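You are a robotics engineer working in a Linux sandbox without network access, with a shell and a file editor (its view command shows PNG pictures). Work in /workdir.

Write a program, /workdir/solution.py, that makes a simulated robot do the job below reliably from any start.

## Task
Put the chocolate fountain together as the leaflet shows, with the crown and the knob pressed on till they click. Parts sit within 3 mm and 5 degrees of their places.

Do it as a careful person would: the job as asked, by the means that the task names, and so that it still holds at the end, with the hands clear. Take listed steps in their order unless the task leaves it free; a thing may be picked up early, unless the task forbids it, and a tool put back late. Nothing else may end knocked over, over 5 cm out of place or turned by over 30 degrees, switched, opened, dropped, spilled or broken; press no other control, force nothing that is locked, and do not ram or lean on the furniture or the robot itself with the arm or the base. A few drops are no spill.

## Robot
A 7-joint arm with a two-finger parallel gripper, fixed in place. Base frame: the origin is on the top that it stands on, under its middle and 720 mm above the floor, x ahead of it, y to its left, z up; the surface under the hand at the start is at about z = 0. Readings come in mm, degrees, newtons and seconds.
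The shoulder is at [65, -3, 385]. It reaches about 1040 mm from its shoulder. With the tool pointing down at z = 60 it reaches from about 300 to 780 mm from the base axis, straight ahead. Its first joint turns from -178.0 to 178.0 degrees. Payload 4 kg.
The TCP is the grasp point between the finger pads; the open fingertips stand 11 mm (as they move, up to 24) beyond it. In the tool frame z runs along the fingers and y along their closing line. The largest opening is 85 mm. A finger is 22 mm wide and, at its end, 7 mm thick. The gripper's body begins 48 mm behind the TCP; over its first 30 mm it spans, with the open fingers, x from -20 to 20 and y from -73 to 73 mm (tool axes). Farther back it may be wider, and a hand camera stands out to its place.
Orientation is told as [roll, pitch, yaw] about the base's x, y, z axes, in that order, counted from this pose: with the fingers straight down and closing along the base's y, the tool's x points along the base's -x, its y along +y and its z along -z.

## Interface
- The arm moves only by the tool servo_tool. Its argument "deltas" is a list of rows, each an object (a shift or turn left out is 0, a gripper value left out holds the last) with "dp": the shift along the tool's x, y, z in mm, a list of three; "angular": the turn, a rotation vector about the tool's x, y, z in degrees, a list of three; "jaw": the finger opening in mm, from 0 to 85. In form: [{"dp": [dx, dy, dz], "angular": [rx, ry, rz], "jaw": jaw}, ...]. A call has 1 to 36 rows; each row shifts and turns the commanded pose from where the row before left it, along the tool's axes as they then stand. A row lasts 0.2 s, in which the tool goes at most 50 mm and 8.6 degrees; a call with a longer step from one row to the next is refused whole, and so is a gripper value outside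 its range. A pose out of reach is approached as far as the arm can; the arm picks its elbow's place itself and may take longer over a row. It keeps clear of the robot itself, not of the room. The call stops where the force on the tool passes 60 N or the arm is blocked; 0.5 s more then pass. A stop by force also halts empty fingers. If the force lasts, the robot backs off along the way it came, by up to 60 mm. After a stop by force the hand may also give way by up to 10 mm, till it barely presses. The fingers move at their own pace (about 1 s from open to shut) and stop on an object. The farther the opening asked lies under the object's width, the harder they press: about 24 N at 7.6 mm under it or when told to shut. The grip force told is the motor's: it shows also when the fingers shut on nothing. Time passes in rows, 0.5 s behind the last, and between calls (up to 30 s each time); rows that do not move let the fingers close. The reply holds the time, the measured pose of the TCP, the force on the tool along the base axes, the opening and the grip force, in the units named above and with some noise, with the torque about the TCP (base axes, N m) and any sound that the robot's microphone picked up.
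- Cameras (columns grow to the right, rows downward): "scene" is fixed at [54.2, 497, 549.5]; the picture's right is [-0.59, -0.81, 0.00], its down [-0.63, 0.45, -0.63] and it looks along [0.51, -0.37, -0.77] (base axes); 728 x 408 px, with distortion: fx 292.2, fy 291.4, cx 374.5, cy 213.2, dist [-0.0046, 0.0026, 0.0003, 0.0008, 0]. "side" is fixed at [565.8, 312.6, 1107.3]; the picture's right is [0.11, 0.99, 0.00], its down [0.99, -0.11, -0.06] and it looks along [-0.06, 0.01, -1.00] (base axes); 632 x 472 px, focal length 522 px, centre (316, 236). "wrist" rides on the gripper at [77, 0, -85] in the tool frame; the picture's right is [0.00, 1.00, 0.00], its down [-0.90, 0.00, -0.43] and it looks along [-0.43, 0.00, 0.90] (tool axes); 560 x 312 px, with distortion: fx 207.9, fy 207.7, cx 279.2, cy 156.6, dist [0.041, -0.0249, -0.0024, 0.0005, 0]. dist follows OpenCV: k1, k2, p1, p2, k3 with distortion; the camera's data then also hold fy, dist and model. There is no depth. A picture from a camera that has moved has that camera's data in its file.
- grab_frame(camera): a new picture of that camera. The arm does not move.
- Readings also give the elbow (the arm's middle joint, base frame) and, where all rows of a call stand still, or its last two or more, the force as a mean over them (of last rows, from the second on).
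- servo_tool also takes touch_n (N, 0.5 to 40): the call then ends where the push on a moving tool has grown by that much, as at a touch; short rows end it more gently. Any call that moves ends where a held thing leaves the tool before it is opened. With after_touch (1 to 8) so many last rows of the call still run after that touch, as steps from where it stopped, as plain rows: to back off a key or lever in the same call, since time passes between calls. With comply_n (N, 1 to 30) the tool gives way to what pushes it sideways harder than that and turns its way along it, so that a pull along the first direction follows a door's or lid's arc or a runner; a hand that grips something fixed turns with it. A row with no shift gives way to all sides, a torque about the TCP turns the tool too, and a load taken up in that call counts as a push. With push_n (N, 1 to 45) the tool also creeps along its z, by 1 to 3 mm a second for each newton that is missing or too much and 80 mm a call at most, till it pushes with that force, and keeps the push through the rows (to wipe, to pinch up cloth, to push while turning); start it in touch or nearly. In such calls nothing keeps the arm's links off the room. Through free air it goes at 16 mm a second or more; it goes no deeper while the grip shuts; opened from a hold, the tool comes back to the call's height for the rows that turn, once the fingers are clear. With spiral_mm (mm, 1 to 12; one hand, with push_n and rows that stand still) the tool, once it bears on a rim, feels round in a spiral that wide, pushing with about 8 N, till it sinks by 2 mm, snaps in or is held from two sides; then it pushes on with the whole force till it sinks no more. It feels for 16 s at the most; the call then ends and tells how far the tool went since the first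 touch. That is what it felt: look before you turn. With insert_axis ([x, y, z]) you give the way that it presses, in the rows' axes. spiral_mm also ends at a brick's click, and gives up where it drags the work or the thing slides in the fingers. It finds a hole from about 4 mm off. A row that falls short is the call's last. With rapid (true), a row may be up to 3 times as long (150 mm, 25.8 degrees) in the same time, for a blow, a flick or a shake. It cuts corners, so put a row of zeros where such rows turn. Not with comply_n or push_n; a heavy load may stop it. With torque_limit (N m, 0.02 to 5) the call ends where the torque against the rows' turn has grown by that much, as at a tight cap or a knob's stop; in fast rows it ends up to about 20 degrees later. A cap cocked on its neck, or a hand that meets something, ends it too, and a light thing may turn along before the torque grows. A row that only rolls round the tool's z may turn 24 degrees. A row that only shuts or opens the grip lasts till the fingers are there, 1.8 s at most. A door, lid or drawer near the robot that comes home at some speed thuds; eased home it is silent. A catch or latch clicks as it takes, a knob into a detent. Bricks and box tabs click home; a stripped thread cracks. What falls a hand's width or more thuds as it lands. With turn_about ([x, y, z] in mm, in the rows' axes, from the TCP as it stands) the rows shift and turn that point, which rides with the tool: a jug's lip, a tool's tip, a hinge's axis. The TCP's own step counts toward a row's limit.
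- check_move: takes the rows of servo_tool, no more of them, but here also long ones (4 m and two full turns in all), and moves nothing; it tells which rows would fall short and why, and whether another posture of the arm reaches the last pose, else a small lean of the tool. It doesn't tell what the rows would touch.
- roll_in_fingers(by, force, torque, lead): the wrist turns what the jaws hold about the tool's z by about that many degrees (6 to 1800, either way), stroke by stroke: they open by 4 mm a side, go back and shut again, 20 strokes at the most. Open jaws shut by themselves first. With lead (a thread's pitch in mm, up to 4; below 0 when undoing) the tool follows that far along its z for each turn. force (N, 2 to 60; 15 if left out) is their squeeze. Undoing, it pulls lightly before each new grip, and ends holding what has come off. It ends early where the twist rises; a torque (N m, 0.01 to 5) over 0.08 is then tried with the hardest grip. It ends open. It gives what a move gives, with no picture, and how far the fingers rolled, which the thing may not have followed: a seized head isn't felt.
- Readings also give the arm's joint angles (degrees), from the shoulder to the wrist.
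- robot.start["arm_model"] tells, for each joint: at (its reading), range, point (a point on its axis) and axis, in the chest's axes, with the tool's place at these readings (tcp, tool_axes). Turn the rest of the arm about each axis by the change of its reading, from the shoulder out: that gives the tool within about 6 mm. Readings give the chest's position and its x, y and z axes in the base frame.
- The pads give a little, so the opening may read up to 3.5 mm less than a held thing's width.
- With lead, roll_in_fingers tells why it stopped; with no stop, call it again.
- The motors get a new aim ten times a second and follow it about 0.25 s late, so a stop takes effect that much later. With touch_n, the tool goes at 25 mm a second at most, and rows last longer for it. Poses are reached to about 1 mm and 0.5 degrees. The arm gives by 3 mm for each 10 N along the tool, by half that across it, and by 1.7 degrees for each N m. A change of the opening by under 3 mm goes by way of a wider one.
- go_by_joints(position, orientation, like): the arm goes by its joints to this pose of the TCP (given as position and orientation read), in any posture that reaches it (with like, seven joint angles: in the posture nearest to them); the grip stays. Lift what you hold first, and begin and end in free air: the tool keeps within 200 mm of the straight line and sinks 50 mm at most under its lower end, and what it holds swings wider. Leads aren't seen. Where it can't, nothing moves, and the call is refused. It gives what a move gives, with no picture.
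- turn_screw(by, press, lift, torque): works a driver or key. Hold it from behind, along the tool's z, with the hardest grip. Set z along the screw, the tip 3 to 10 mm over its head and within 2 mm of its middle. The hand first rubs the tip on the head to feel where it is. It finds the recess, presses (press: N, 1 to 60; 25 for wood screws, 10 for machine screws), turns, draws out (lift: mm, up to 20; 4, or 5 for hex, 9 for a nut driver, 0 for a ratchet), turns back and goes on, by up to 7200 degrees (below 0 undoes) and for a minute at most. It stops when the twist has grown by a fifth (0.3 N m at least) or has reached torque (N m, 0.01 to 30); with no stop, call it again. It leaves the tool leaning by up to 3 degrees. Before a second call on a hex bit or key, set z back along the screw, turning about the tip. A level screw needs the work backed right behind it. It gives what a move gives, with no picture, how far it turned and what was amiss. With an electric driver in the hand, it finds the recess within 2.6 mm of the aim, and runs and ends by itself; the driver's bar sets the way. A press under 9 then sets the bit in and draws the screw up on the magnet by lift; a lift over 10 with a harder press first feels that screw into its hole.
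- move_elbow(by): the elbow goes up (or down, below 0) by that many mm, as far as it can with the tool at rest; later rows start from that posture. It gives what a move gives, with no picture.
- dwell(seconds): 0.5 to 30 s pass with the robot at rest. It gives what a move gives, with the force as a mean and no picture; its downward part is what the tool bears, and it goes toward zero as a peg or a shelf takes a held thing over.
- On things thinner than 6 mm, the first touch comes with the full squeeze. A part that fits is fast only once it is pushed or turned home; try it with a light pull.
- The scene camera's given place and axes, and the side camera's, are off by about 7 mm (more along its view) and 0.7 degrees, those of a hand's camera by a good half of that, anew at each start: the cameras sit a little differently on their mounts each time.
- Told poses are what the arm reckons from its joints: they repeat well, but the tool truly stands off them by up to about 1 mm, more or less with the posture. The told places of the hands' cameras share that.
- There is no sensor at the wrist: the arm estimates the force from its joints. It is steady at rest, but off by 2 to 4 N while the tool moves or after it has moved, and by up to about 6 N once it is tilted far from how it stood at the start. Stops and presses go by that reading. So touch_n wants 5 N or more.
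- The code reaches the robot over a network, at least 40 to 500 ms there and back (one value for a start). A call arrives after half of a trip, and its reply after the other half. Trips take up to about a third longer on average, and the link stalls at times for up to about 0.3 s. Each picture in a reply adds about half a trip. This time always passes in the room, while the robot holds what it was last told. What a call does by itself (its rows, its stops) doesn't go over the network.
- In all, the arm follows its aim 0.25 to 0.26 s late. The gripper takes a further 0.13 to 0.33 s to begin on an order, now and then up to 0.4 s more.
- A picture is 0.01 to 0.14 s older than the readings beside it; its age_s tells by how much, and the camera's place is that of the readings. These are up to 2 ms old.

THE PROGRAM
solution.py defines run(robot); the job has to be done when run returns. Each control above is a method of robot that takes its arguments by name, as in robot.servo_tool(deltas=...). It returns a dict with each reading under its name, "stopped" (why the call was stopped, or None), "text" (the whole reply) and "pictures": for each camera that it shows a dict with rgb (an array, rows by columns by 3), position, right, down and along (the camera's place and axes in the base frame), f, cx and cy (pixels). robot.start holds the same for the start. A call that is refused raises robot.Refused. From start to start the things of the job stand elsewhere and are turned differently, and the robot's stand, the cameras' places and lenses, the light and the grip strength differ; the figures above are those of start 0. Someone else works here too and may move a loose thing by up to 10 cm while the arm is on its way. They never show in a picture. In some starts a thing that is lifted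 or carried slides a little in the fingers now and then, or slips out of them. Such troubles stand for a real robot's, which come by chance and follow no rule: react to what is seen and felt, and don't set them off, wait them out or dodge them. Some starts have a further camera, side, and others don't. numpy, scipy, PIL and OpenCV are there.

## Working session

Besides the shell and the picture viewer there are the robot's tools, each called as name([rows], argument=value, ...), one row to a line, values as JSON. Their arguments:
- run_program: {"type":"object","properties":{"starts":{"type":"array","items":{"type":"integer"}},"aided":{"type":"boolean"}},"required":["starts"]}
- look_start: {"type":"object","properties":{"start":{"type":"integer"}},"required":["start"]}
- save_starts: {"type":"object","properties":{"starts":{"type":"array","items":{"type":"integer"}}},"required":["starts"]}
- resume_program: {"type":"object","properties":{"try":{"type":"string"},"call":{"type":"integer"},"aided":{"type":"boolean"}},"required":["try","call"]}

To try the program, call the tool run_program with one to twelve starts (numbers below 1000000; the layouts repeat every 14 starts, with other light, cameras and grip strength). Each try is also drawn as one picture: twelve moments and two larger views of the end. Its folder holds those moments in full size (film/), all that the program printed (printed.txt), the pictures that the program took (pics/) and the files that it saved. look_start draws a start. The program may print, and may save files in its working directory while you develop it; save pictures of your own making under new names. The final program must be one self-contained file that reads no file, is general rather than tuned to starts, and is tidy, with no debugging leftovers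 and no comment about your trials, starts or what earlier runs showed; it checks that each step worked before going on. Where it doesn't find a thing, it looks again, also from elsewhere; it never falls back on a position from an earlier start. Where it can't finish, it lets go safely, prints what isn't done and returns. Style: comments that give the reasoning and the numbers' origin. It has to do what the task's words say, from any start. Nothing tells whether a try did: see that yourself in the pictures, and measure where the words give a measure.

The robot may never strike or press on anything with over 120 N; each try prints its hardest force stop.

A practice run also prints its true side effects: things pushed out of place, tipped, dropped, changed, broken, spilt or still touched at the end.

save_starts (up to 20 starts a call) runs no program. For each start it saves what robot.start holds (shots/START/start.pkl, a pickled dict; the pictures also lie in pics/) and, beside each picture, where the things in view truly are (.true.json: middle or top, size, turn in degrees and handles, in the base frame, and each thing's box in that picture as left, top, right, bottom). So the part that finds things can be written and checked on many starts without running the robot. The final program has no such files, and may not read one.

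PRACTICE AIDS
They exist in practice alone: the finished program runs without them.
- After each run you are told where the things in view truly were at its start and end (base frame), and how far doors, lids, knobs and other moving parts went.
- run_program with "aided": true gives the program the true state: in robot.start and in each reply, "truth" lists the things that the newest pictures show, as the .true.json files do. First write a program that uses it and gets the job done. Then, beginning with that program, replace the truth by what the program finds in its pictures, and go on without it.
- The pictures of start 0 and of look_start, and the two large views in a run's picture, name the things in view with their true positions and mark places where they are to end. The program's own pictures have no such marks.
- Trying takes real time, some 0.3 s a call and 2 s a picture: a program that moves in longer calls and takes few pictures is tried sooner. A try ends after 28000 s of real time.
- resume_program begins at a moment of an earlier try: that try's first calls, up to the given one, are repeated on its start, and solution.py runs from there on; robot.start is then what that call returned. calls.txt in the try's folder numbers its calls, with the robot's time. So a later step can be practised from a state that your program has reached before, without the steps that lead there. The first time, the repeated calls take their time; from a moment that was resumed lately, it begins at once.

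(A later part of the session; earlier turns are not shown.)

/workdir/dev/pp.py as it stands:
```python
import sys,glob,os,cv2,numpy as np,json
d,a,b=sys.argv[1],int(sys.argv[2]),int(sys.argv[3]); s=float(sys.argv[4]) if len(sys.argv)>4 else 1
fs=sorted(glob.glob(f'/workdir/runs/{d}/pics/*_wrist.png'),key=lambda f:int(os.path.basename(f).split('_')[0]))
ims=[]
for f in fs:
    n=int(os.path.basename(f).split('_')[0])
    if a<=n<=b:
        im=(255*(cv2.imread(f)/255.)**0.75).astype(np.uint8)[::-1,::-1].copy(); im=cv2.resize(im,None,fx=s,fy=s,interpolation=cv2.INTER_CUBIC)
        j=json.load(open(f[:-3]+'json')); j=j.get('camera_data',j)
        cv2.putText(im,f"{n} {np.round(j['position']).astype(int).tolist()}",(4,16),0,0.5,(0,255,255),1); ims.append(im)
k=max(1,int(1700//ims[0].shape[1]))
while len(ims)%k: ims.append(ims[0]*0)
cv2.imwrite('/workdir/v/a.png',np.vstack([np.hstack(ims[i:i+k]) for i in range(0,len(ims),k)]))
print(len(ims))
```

resume_program(try="023_start207", call=130, aided=true)

```text
start 207: the program ran to its end; ended at 283 s after 1 calls; force stops 0; side effects: cf tower is still touched; picture: runs/029_start207/film.png
truly, at the start (base frame, mm): chocolate fountain base middle [391.0, 375.0, 43.0], turned 87.0 degrees; fountain basin middle [355.0, 57.0, 27.0], turned 90.0 degrees; fountain auger middle [500.0, 36.0, 92.0], turned 90.0 degrees; fountain tower middle [501.0, -35.0, 92.0], turned 90.0 degrees; largest fountain tier middle [337.0, 551.0, 22.0], turned 96.0 degrees; large fountain tier middle [467.0, 694.0, 22.0], turned 96.0 degrees; small fountain tier middle [483.0, 557.0, 22.0], turned 96.0 degrees; smallest fountain tier middle [317.0, 689.0, 22.0], turned 96.0 degrees; fountain crown middle [499.0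, 101.0, 21.0], turned 90.0 degrees; control knob middle [499.0, 168.0, 19.0], turned 90.0 degrees; leaflet middle [115.0, 456.0, 133.0], turned 96.0 degrees; teal drying board middle [400.0, 618.0, 5.0], turned 96.0 degrees; blue drying board middle [400.0, 57.0, 12.0], turned 90.0 degrees
truly, at the end (base frame, mm): chocolate fountain base middle [391.0, 375.0, 43.0], turned 87.0 degrees; fountain basin middle [359.0, 376.0, 78.0], turned 120.0 degrees; fountain auger middle [359.0, 377.0, 155.0], turned 88.0 degrees; fountain tower middle [359.0, 375.0, 337.0], turned 140.0 degrees; largest fountain tier middle [337.0, 551.0, 22.0], turned 96.0 degrees; large fountain tier middle [467.0, 694.0, 22.0], turned 96.0 degrees; small fountain tier middle [483.0, 557.0, 22.0], turned 96.0 degrees; smallest fountain tier middle [317.0, 689.0, 22.0], turned 96.0 degrees; fountain crown middle [499.0, 101.0, 21.0], turned 90.0 degrees; control knob middle [499.0, 168.0, 19.0], turned 90.0 degrees; leaflet middle [115.0, 456.0, 133.0], turned 96.0 degrees
{'position': [359.3, 374.4, 415.0], 'orientation': [-0.3, 0.4, -130.2], 'contact_force': [-0.9, -1.4, -1.9], 'width': 34.0, 'stopped': None}
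[{'name': 'fountain basin', 'centre': [359.0, 376.0, 78.0], 'size': [173.0, 173.0, 36.0], 'yaw': 120.0, 'tilt': 0, 'foot_top_z': [60.0, 96.0]}, {'name': 'fountain auger', 'centre': [359.0, 377.0, 155.0], 'size': [24.0, 24.0, 166.0], 'yaw': 88.0, 'tilt': 0, 'foot_top_z': [72.0, 238.0]}]
```

```bash
cd /workdir && python3 dev/pp.py 023_start207 105 150
```

```text
9
```

View /workdir/v/a.png

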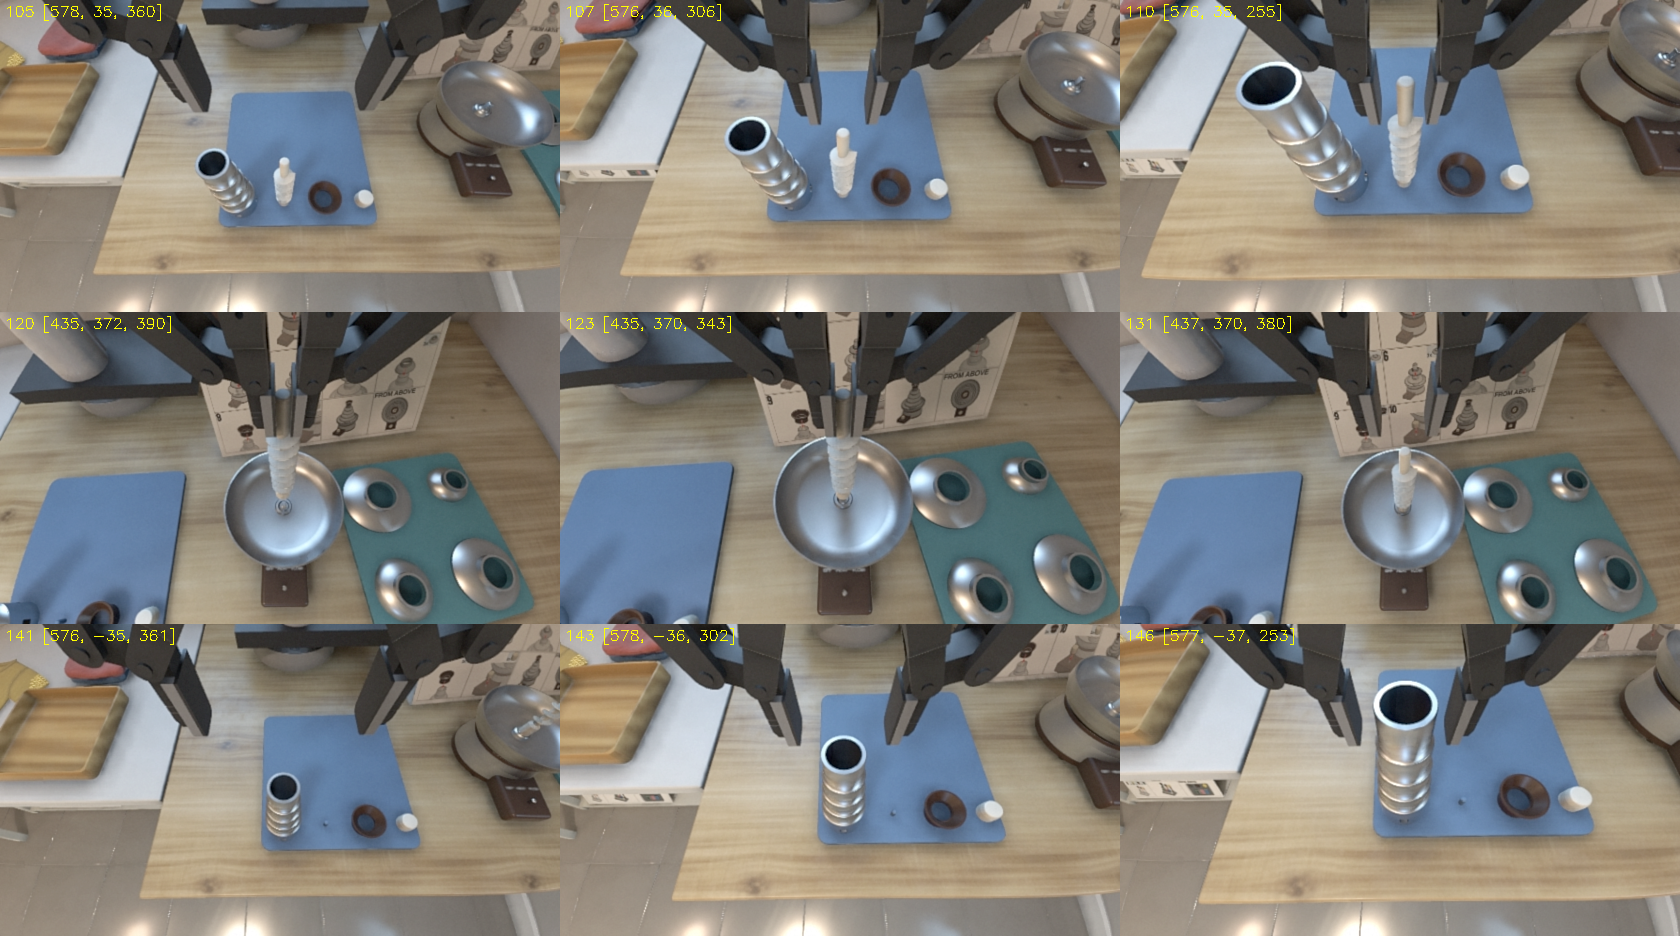

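```bash
cd /workdir && python3 dev/pp.py 023_start207 150 200 1.0; sed -n 160,215p runs/023_start207/calls.txt | tr '\n' ';'
```

```text
12
160 322.4 s servo_tool;161 322.5 s grab_frame;162 324.6 s servo_tool;163 326.1 s servo_tool;164 328.0 s servo_tool;165 328.7 s servo_tool;166 328.8 s grab_frame;167 330.8 s servo_tool;168 332.4 s servo_tool;169 334.3 s servo_tool;170 335.1 s servo_tool;171 335.1 s grab_frame;172 337.1 s servo_tool;173 338.6 s servo_tool;174 340.4 s servo_tool;175 341.2 s servo_tool;176 341.3 s grab_frame;177 344.0 s servo_tool;178 345.6 s servo_tool;179 347.3 s servo_tool;180 348.1 s servo_tool;181 348.2 s grab_frame;182 350.1 s servo_tool;183 351.6 s servo_tool;184 356.8 s check_move;185 359.2 s servo_tool;186 365.0 s servo_tool;187 373.5 s servo_tool;188 375.5 s servo_tool;189 376.2 s servo_tool;190 377.4 s servo_tool;191 379.2 s servo_tool;192 380.8 s servo_tool;193 383.2 s go_by_joints;194 385.2 s servo_tool;195 385.2 s grab_frame;196 388.6 s servo_tool;197 388.6 s grab_frame;198 390.1 s servo_tool;199 390.1 s grab_frame;200 391.6 s servo_tool;201 391.6 s grab_frame;202 421.8 s check_move;203 422.9 s servo_tool;204 424.9 s servo_tool;205 425.0 s grab_frame;206 425.8 s servo_tool;207 427.2 s servo_tool;208 429.2 s servo_tool;209 429.2 s grab_frame;210 438.4 s servo_tool;211 441.0 s go_by_joints;212 441.2 s check_move;213 443.6 s servo_tool;214 443.7 s grab_frame;215 445.0 s servo_tool;
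```

View /workdir/v/a.png

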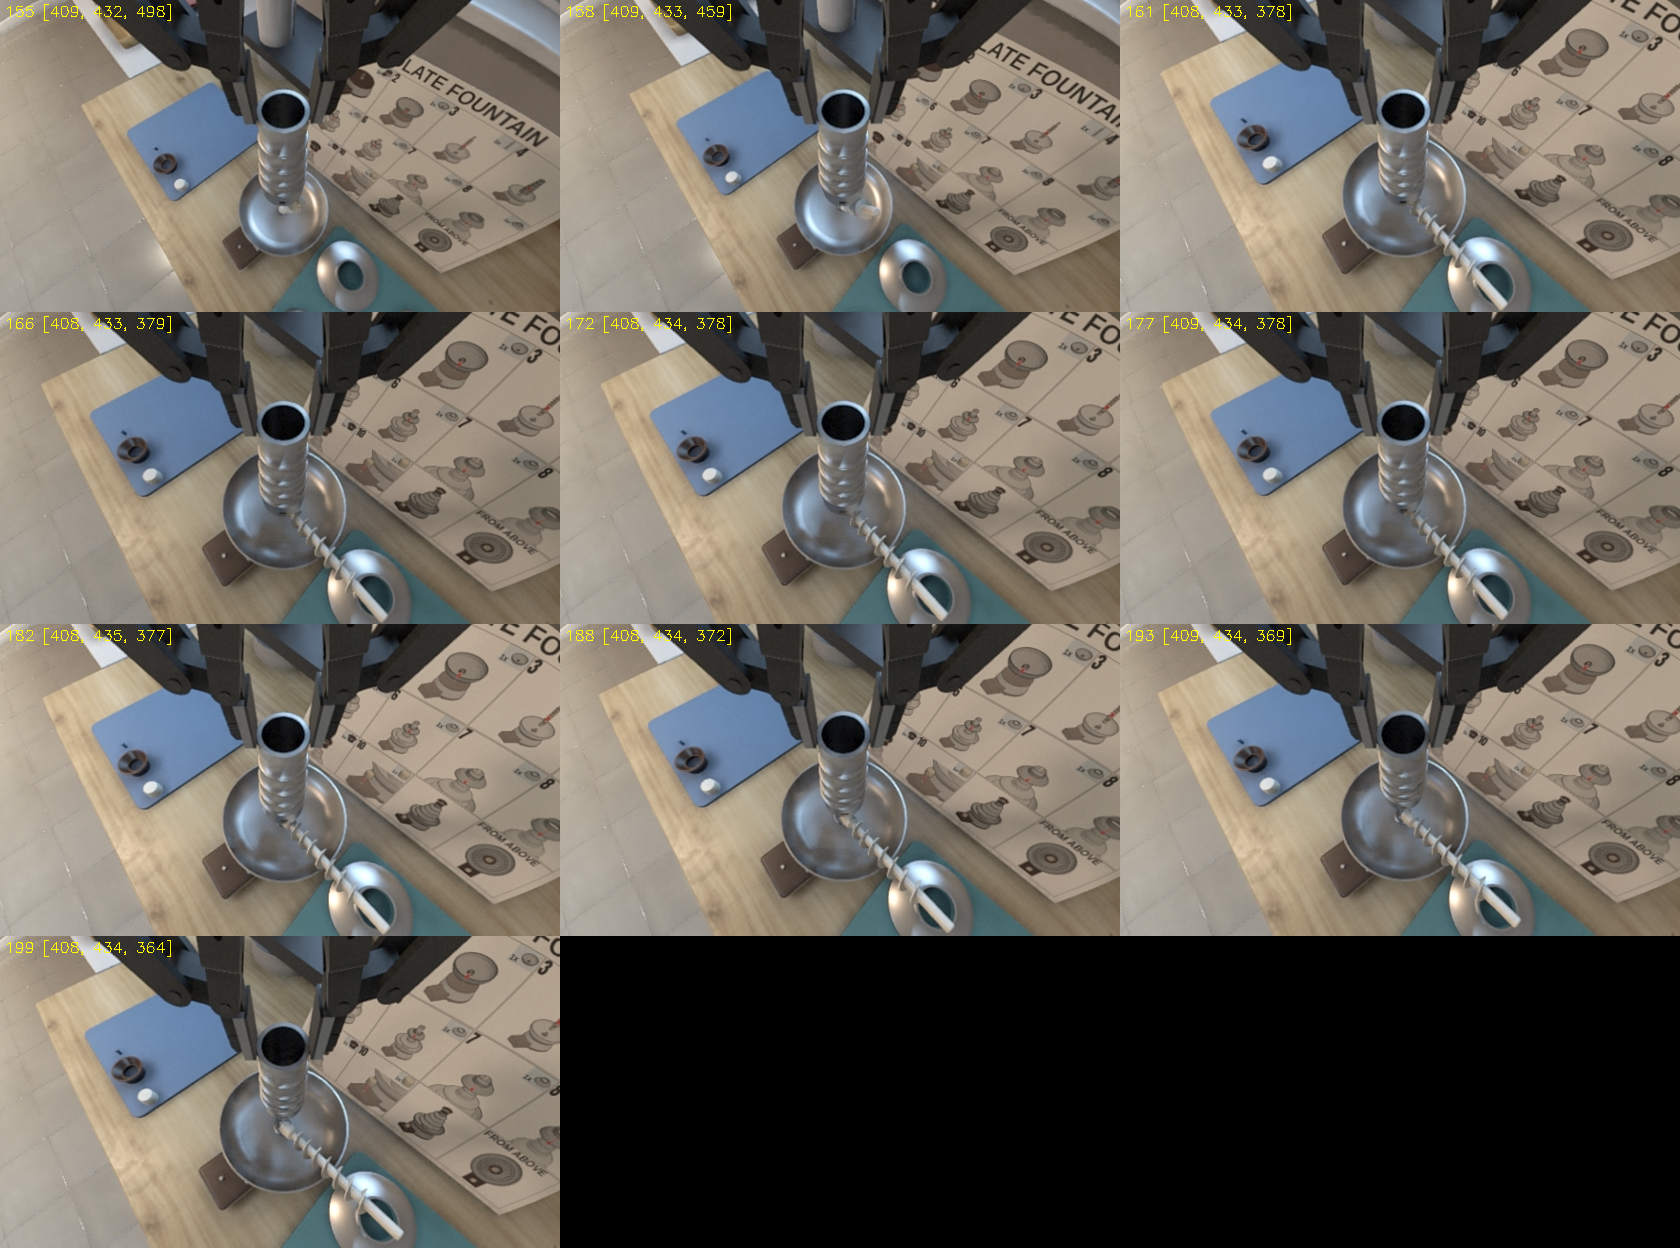

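```bash
cd /workdir && ls runs/029_start207/pics; python3 - <<'E'
import cv2,glob,numpy as np
a=sorted(glob.glob('runs/029_start207/pics/*wrist.png'))[-1]
fs=[a,'runs/023_start207/pics/155_wrist.png','runs/023_start207/pics/158_wrist.png']
ims=[cv2.resize((255*(cv2.imread(f)/255.)**0.75).astype(np.uint8)[::-1,::-1][50:290,200:380],None,fx=3,fy=3,interpolation=cv2.INTER_CUBIC) for f in fs]
cv2.imwrite('v/a.png',np.hstack(ims))
E
```

```text
158_wrist.json
158_wrist.png
```

View /workdir/v/a.png

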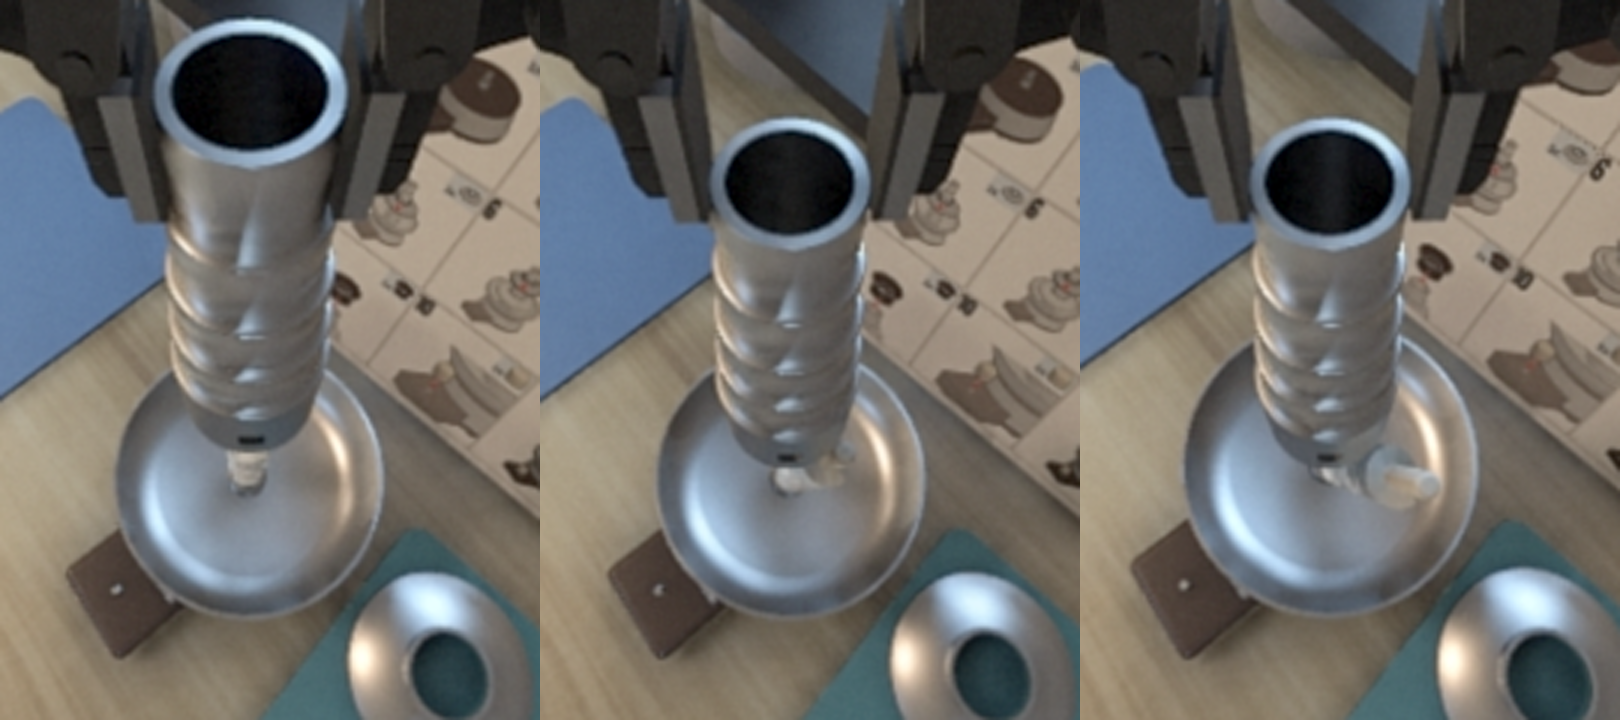

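```bash
cd /workdir && for r in 205 208 201 203 204 209 211 202 210; do echo == $r; cat runs/023_start$r/printed.txt; ls runs/023_start$r/pics | grep wrist.png | sort -n | tr '\n' ' ' | sed 's/_wrist.png//g'; echo; done
```

```text
== 205
Fitting the large tier: the large tier slipped out of the fingers.
Fitting the large tier: the large tier slipped out of the fingers.
Fitting the small tier: the small tier slipped out of the fingers.
Fitting the small tier: the small tier could not be gripped.
Fitting the small tier: the small tier could not be gripped.
Fitting the small tier: the small tier could not be gripped.
Fitting the small tier: the small tier could not be gripped.
Fitting the small tier: the small tier could not be gripped.
Fitting the small tier: the small tier could not be gripped.
Fitting the small tier: the small tier could not be gripped.
Fitting the small tier: the small tier could not be gripped.
Fitting the small tier: the small tier could not be gripped.
Giving up: the small tier could not be fitted. Not fitted: small tier, smallest tier, crown, knob
000 005 008 010 013 015 020 025 031 037 043 045 049 051 053 059 064 072 075 086 095 100 103 106 115 117 125 135 137 141 151 153 155 162 169 172 180 182 191 197 200 208 210 212 215 219 224 231 234 242 244 246 248 253 257 264 267 274 277 285 291 295 305 307 309 311 316 320 326 330 335 339 346 349 356 358 361 363 367 371 377 381 386 391 397 400 407 410 412 414 418 422 428 432 437 441 448 451 458 460 462 464 469 473 478 482 488 492 498 501 508 510 512 515 519 523 528 533 538 542 548 551 559 561 563 565 569 573 578 583 588 592 598 601 608 610 613 615 619 623 628 632 638 642 648 651 658 660 662 664 669 673 678 682 687 691 698 701 708 710 712 714 718 722 727 732 737 741 747 750 
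== 208
Fitting the crown: the crown slipped out of the fingers.
Fitting the crown: the crown slipped out of the fingers.
Fitting the crown: the crown slipped out of the fingers.
Fitting the crown: the crown is out of reach.
Fitting the crown: the crown is out of reach.
Fitting the crown: the crown is out of reach.
Fitting the crown: the crown is out of reach.
Fitting the crown: the crown is out of reach.
Fitting the crown: the crown is out of reach.
Fitting the crown: the crown is out of reach.
Giving up: the crown could not be fitted. Not fitted: crown, knob
000 005 008 010 013 015 020 026 032 038 044 046 050 061 069 075 077 081 092 094 103 113 116 119 130 132 134 143 150 153 161 163 172 179 182 190 192 201 208 211 219 221 229 236 239 241 243 248 252 259 262 270 272 280 287 290 301 303 305 307 312 316 322 326 337 339 341 343 348 352 360 363 375 378 380 382 386 390 396 400 405 410 416 418 420 422 426 431 436 440 445 450 456 458 460 462 467 471 476 480 486 489 491 493 497 501 506 510 516 520 526 528 530 532 537 541 546 550 555 560 566 568 570 572 576 580 585 590 595 599 605 607 609 611 616 620 625 629 
== 201
Fitting the basin: the basin slipped out of the fingers.
Fitting the tower: the tower slipped out of the fingers.
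Fitting the smallest tier: the smallest tier slipped out of the fingers.
Fitting the smallest tier: the smallest tier met nothing at its place.
Fitting the smallest tier: the smallest tier slipped out of the fingers.
Fitting the smallest tier: the smallest tier slipped out of the fingers.
The fountain is put together.
000 005 008 010 013 015 020 026 032 036 038 040 046 051 057 062 067 072 077 080 083 095 098 101 103 108 113 118 121 124 133 139 145 147 150 160 162 169 179 181 184 192 194 196 198 203 207 213 215 218 227 229 231 239 246 249 256 259 265 271 275 282 284 293 299 302 310 312 319 325 329 338 340 342 344 349 353 359 362 371 373 390 392 394 396 400 405 411 414 426 428 430 432 436 440 447 450 459 461 463 465 470 474 480 483 491 493 501 507 510 519 521 529 535 538 546 548 556 
== 203
Fitting the small tier: the small tier does not go home.
The fountain is put together.
000 005 008 010 013 015 020 026 032 036 038 040 046 051 057 062 067 072 077 079 083 093 102 108 110 113 122 124 131 141 143 146 155 157 160 168 175 178 186 188 194 201 204 212 214 223 229 233 240 242 250 257 262 270 277 284 291 299 306 323 325 327 329 334 338 345 348 355 357 366 372 375 384 386 394 400 404 412 414 421 428 431 440 442 448 
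== 204
Fitting the tower: the tower slipped out of the fingers.
Fitting the smallest tier: the smallest tier does not sit right.
The fountain is put together.
000 005 008 010 013 015 020 025 030 036 042 044 048 058 065 071 073 077 088 090 097 107 109 113 124 126 129 131 136 140 146 148 151 160 162 165 171 178 181 190 192 200 207 210 218 220 228 234 237 245 247 256 262 265 273 275 282 287 289 291 293 296 298 305 308 316 318 325 331 334 342 345 353 
== 209
Fitting the largest tier: the fountain is not where it was.
The fountain is put together.
000 005 008 010 013 015 021 026 032 037 041 044 046 048 051 053 058 063 069 074 080 085 089 091 093 096 098 100 105 110 115 119 124 129 135 137 140 150 158 164 166 169 179 181 190 199 201 205 213 215 218 224 231 234 241 254 256 258 260 265 269 276 279 286 288 295 301 304 312 314 321 327 331 338 340 348 355 358 365 367 374 380 383 391 394 402 408 411 419 421 428 
== 211
Fitting the tower: the tower slipped out of the fingers.
Fitting the tower: the tower is nowhere to be seen.
Fitting the tower: the tower had fallen over.
The fountain is put together.
000 005 008 010 013 015 020 025 030 036 042 044 048 057 067 073 075 078 089 091 100 111 113 116 127 129 131 133 136 138 140 142 144 146 151 155 159 161 163 165 167 169 174 176 178 180 185 189 195 197 200 218 221 223 225 230 234 239 241 245 254 256 258 265 271 274 282 284 292 299 302 309 311 320 326 329 338 340 348 354 357 365 367 373 379 382 392 394 400 406 409 418 420 426 
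== 202
Fitting the large tier: the large tier slipped out of the fingers.
The fountain is put together.
000 005 008 010 013 015 020 026 032 038 044 046 050 060 067 073 075 079 090 092 101 111 113 117 126 128 131 138 145 148 156 159 164 171 178 181 191 193 195 197 202 207 214 217 224 227 235 242 245 252 254 263 269 273 280 282 291 297 300 309 311 317 324 327 335 337 345 
== 210
Fitting the tower: the tower slipped out of the fingers.
The fountain is put together.
000 005 008 010 013 015 020 026 032 038 044 046 050 060 068 074 076 079 089 091 098 109 111 114 125 127 129 131 136 140 146 148 151 161 164 166 173 180 183 191 193 201 208 211 219 221 229 236 239 247 249 256 263 266 274 276 284 291 294 302 304 311 317 320 329 331 337 
```

View /workdir/runs/023_start205/film.png

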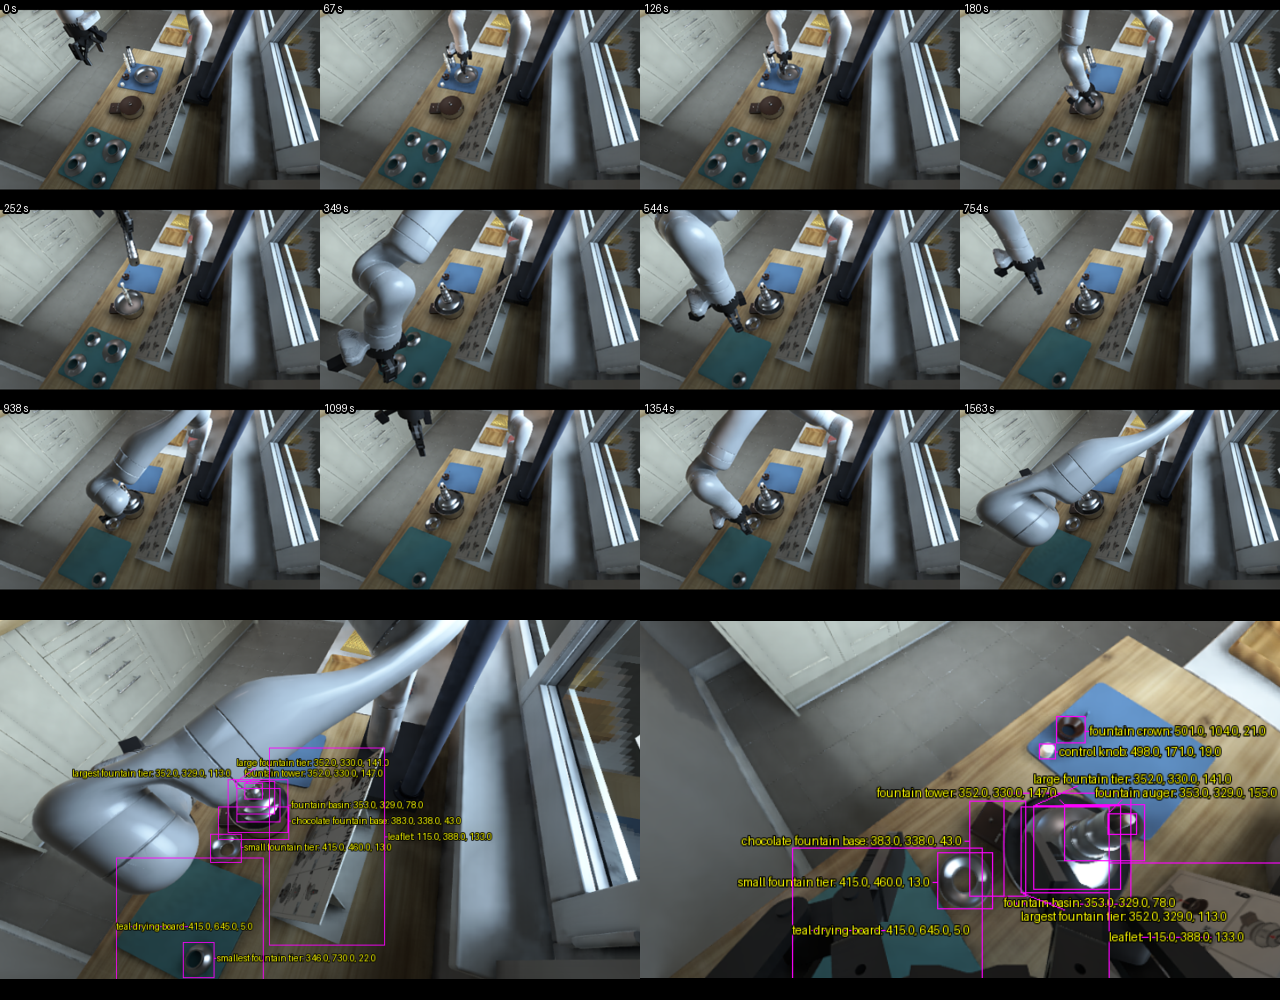

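```bash
cd /workdir && python3 dev/pp.py 023_start205 285 358 1.0
```

```text
18
```

View /workdir/v/a.png

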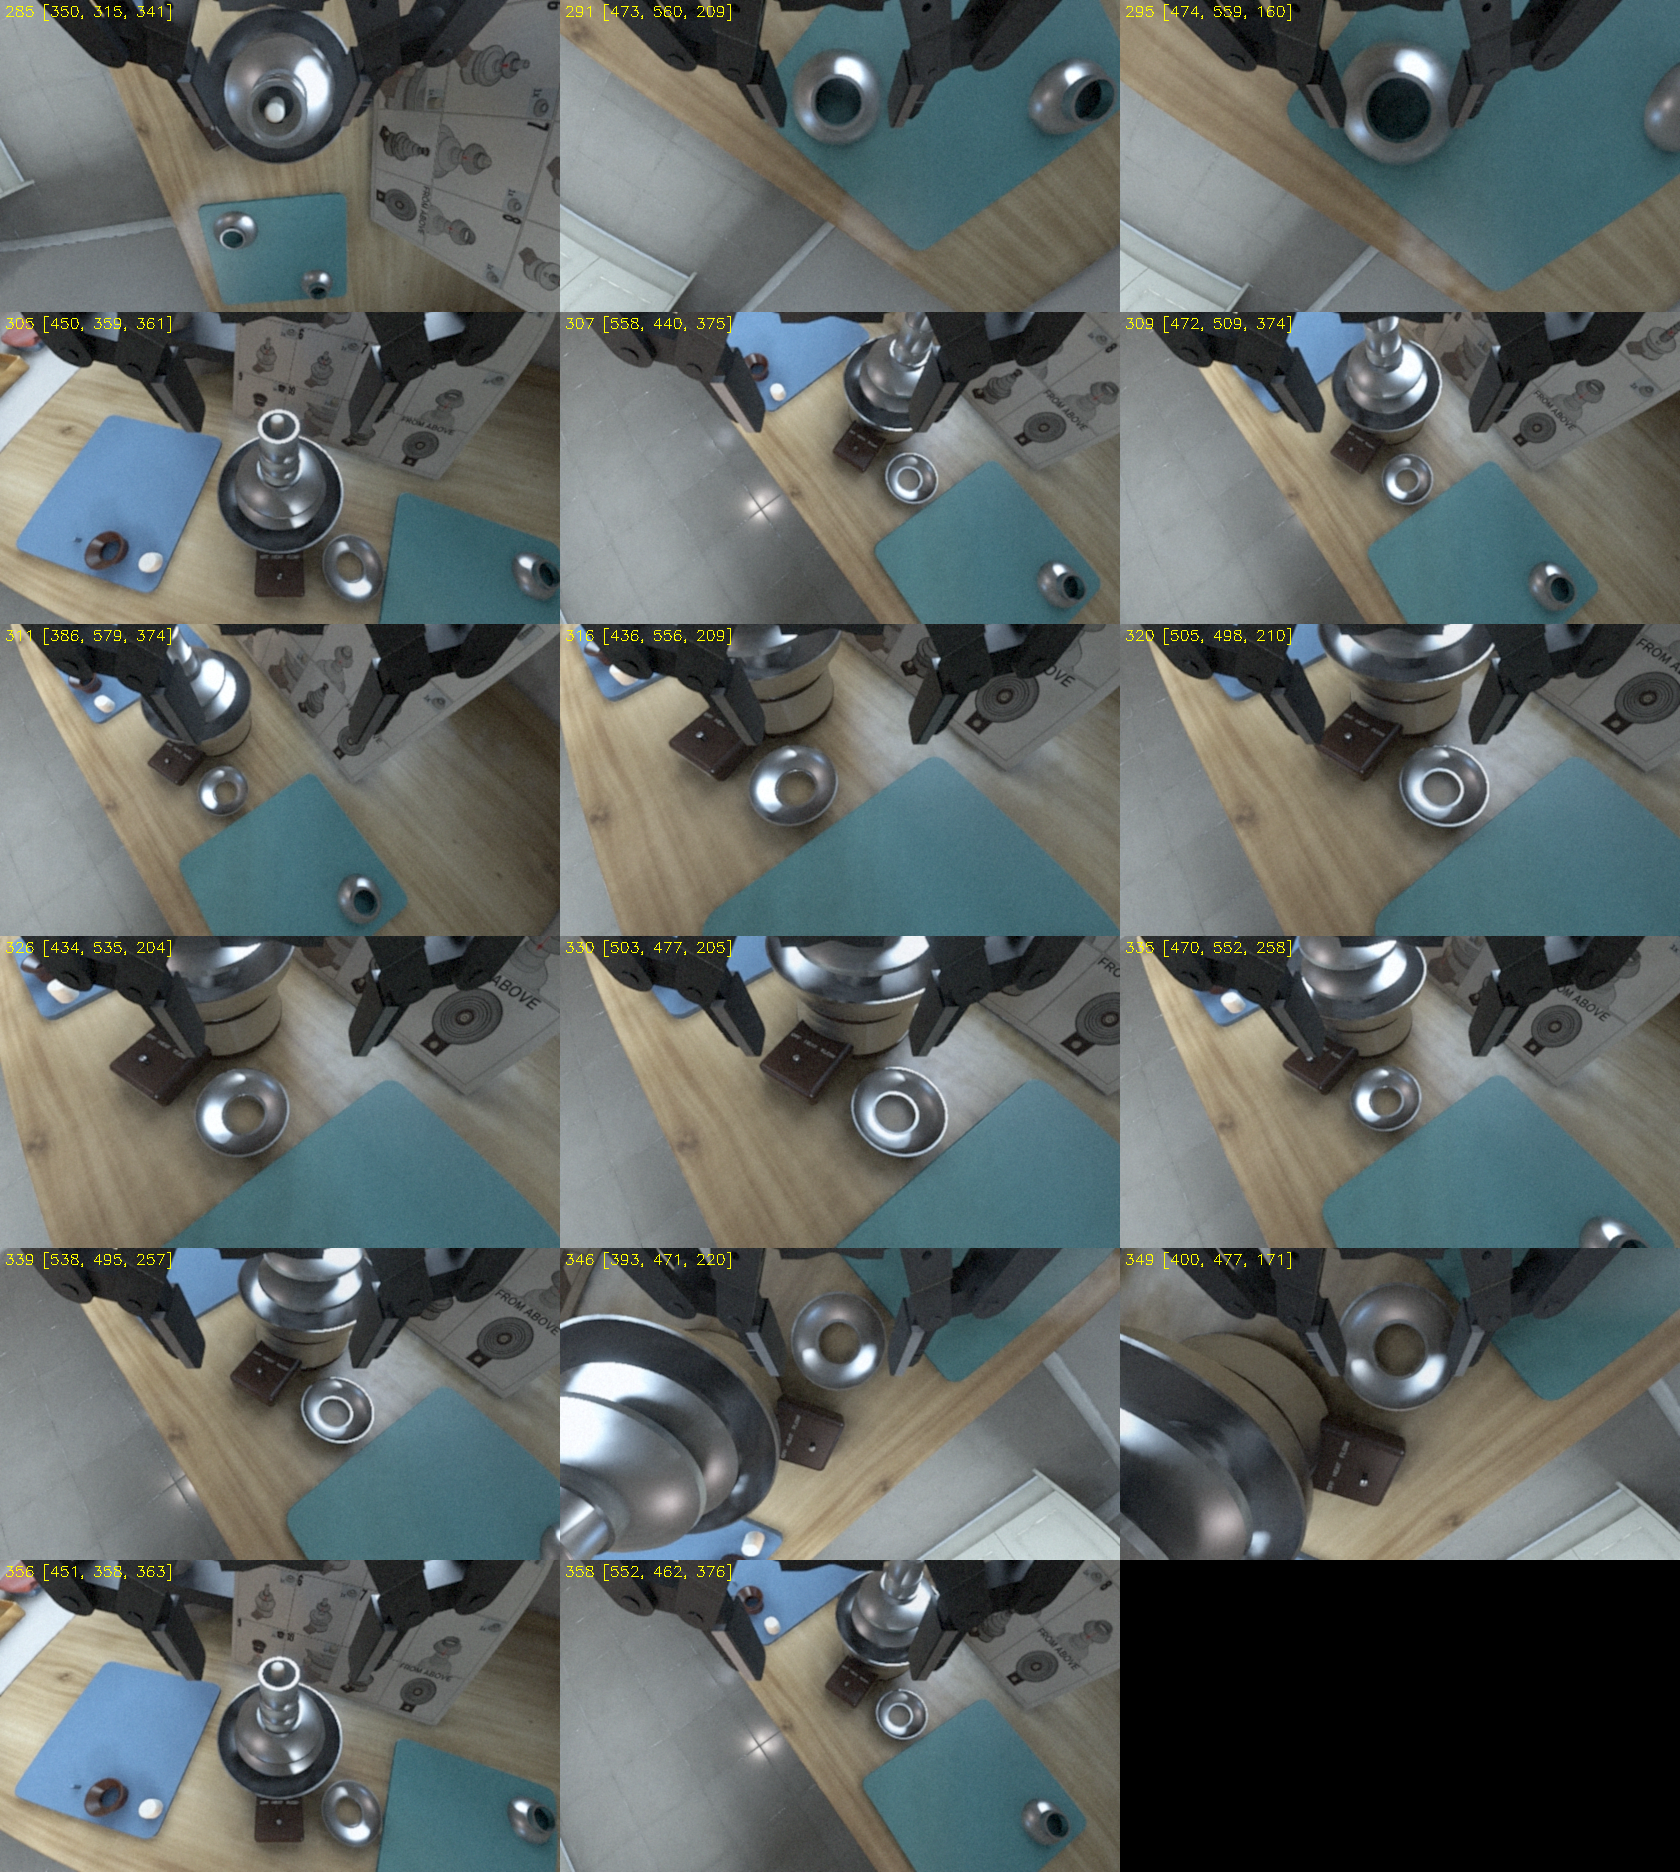

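```bash
cd /workdir && python3 dev/pp.py 023_start208 301 416 0.75; for r in 013 015 016 017 018 019 020 023; do for d in runs/${r}_*; do n=$(grep -c 'slipped' $d/printed.txt); g=$(grep -h 'Giving up' $d/printed.txt | cut -c1-70); echo "$(basename $d) $n $(grep -o 'the [a-z ]* slipped' $d/printed.txt | sed 's/the //;s/ slipped//' | tr '\n' ',') $g"; done; done | awk '$2>0 || /Giving/'
```

```text
28
013_start24 1 basin, 
015_start35 1 basin, Giving up: the fountain is not where it was. Not fitted: basin, auger,
015_start38 3 large tier,crown,crown, Giving up: the crown is nowhere to be seen. Not fitted: crown, knob
016_start35 2 basin,smallest tier, 
016_start38 2 smallest tier,smallest tier, 
016_start40 1 crown, Giving up: the crown could not be fitted. Not fitted: crown, knob
016_start41 1 large tier, 
016_start42 2 largest tier,largest tier, Giving up: the crown could not be fitted. Not fitted: crown, knob
016_start43 1 largest tier, 
016_start44 1 smallest tier, Giving up: the knob could not be fitted. Not fitted: knob
016_start47 2 auger,largest tier, 
017_start42 2 smallest tier,smallest tier, 
017_start44 1 auger, Giving up: the auger could not be fitted. Not fitted: auger, tower, la
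017_start58 2 large tier,small tier, 
018_start62 1 basin, 
019_start72 2 auger,knob, 
019_start73 1 auger, 
019_start76 1 auger, 
019_start78 1 auger, 
020_start85 0  Giving up: the auger could not be fitted. Not fitted: auger, tower, la
020_start89 1 crown, 
020_start90 3 basin,basin,basin, 
020_start91 2 basin,smallest tier, 
020_start92 1 crown, 
020_start93 2 basin,tower, 
023_start201 5 basin,tower,smallest tier,smallest tier,smallest tier, 
023_start202 1 large tier, 
023_start204 1 tower, 
023_start205 3 large tier,large tier,small tier, Giving up: the small tier could not be fitted. Not fitted: small tier,
023_start207 1 tower, Giving up: the tower could not be fitted. Not fitted: tower, largest t
023_start208 3 crown,crown,crown, Giving up: the crown could not be fitted. Not fitted: crown, knob
023_start210 1 tower, 
023_start211 1 tower, 
```

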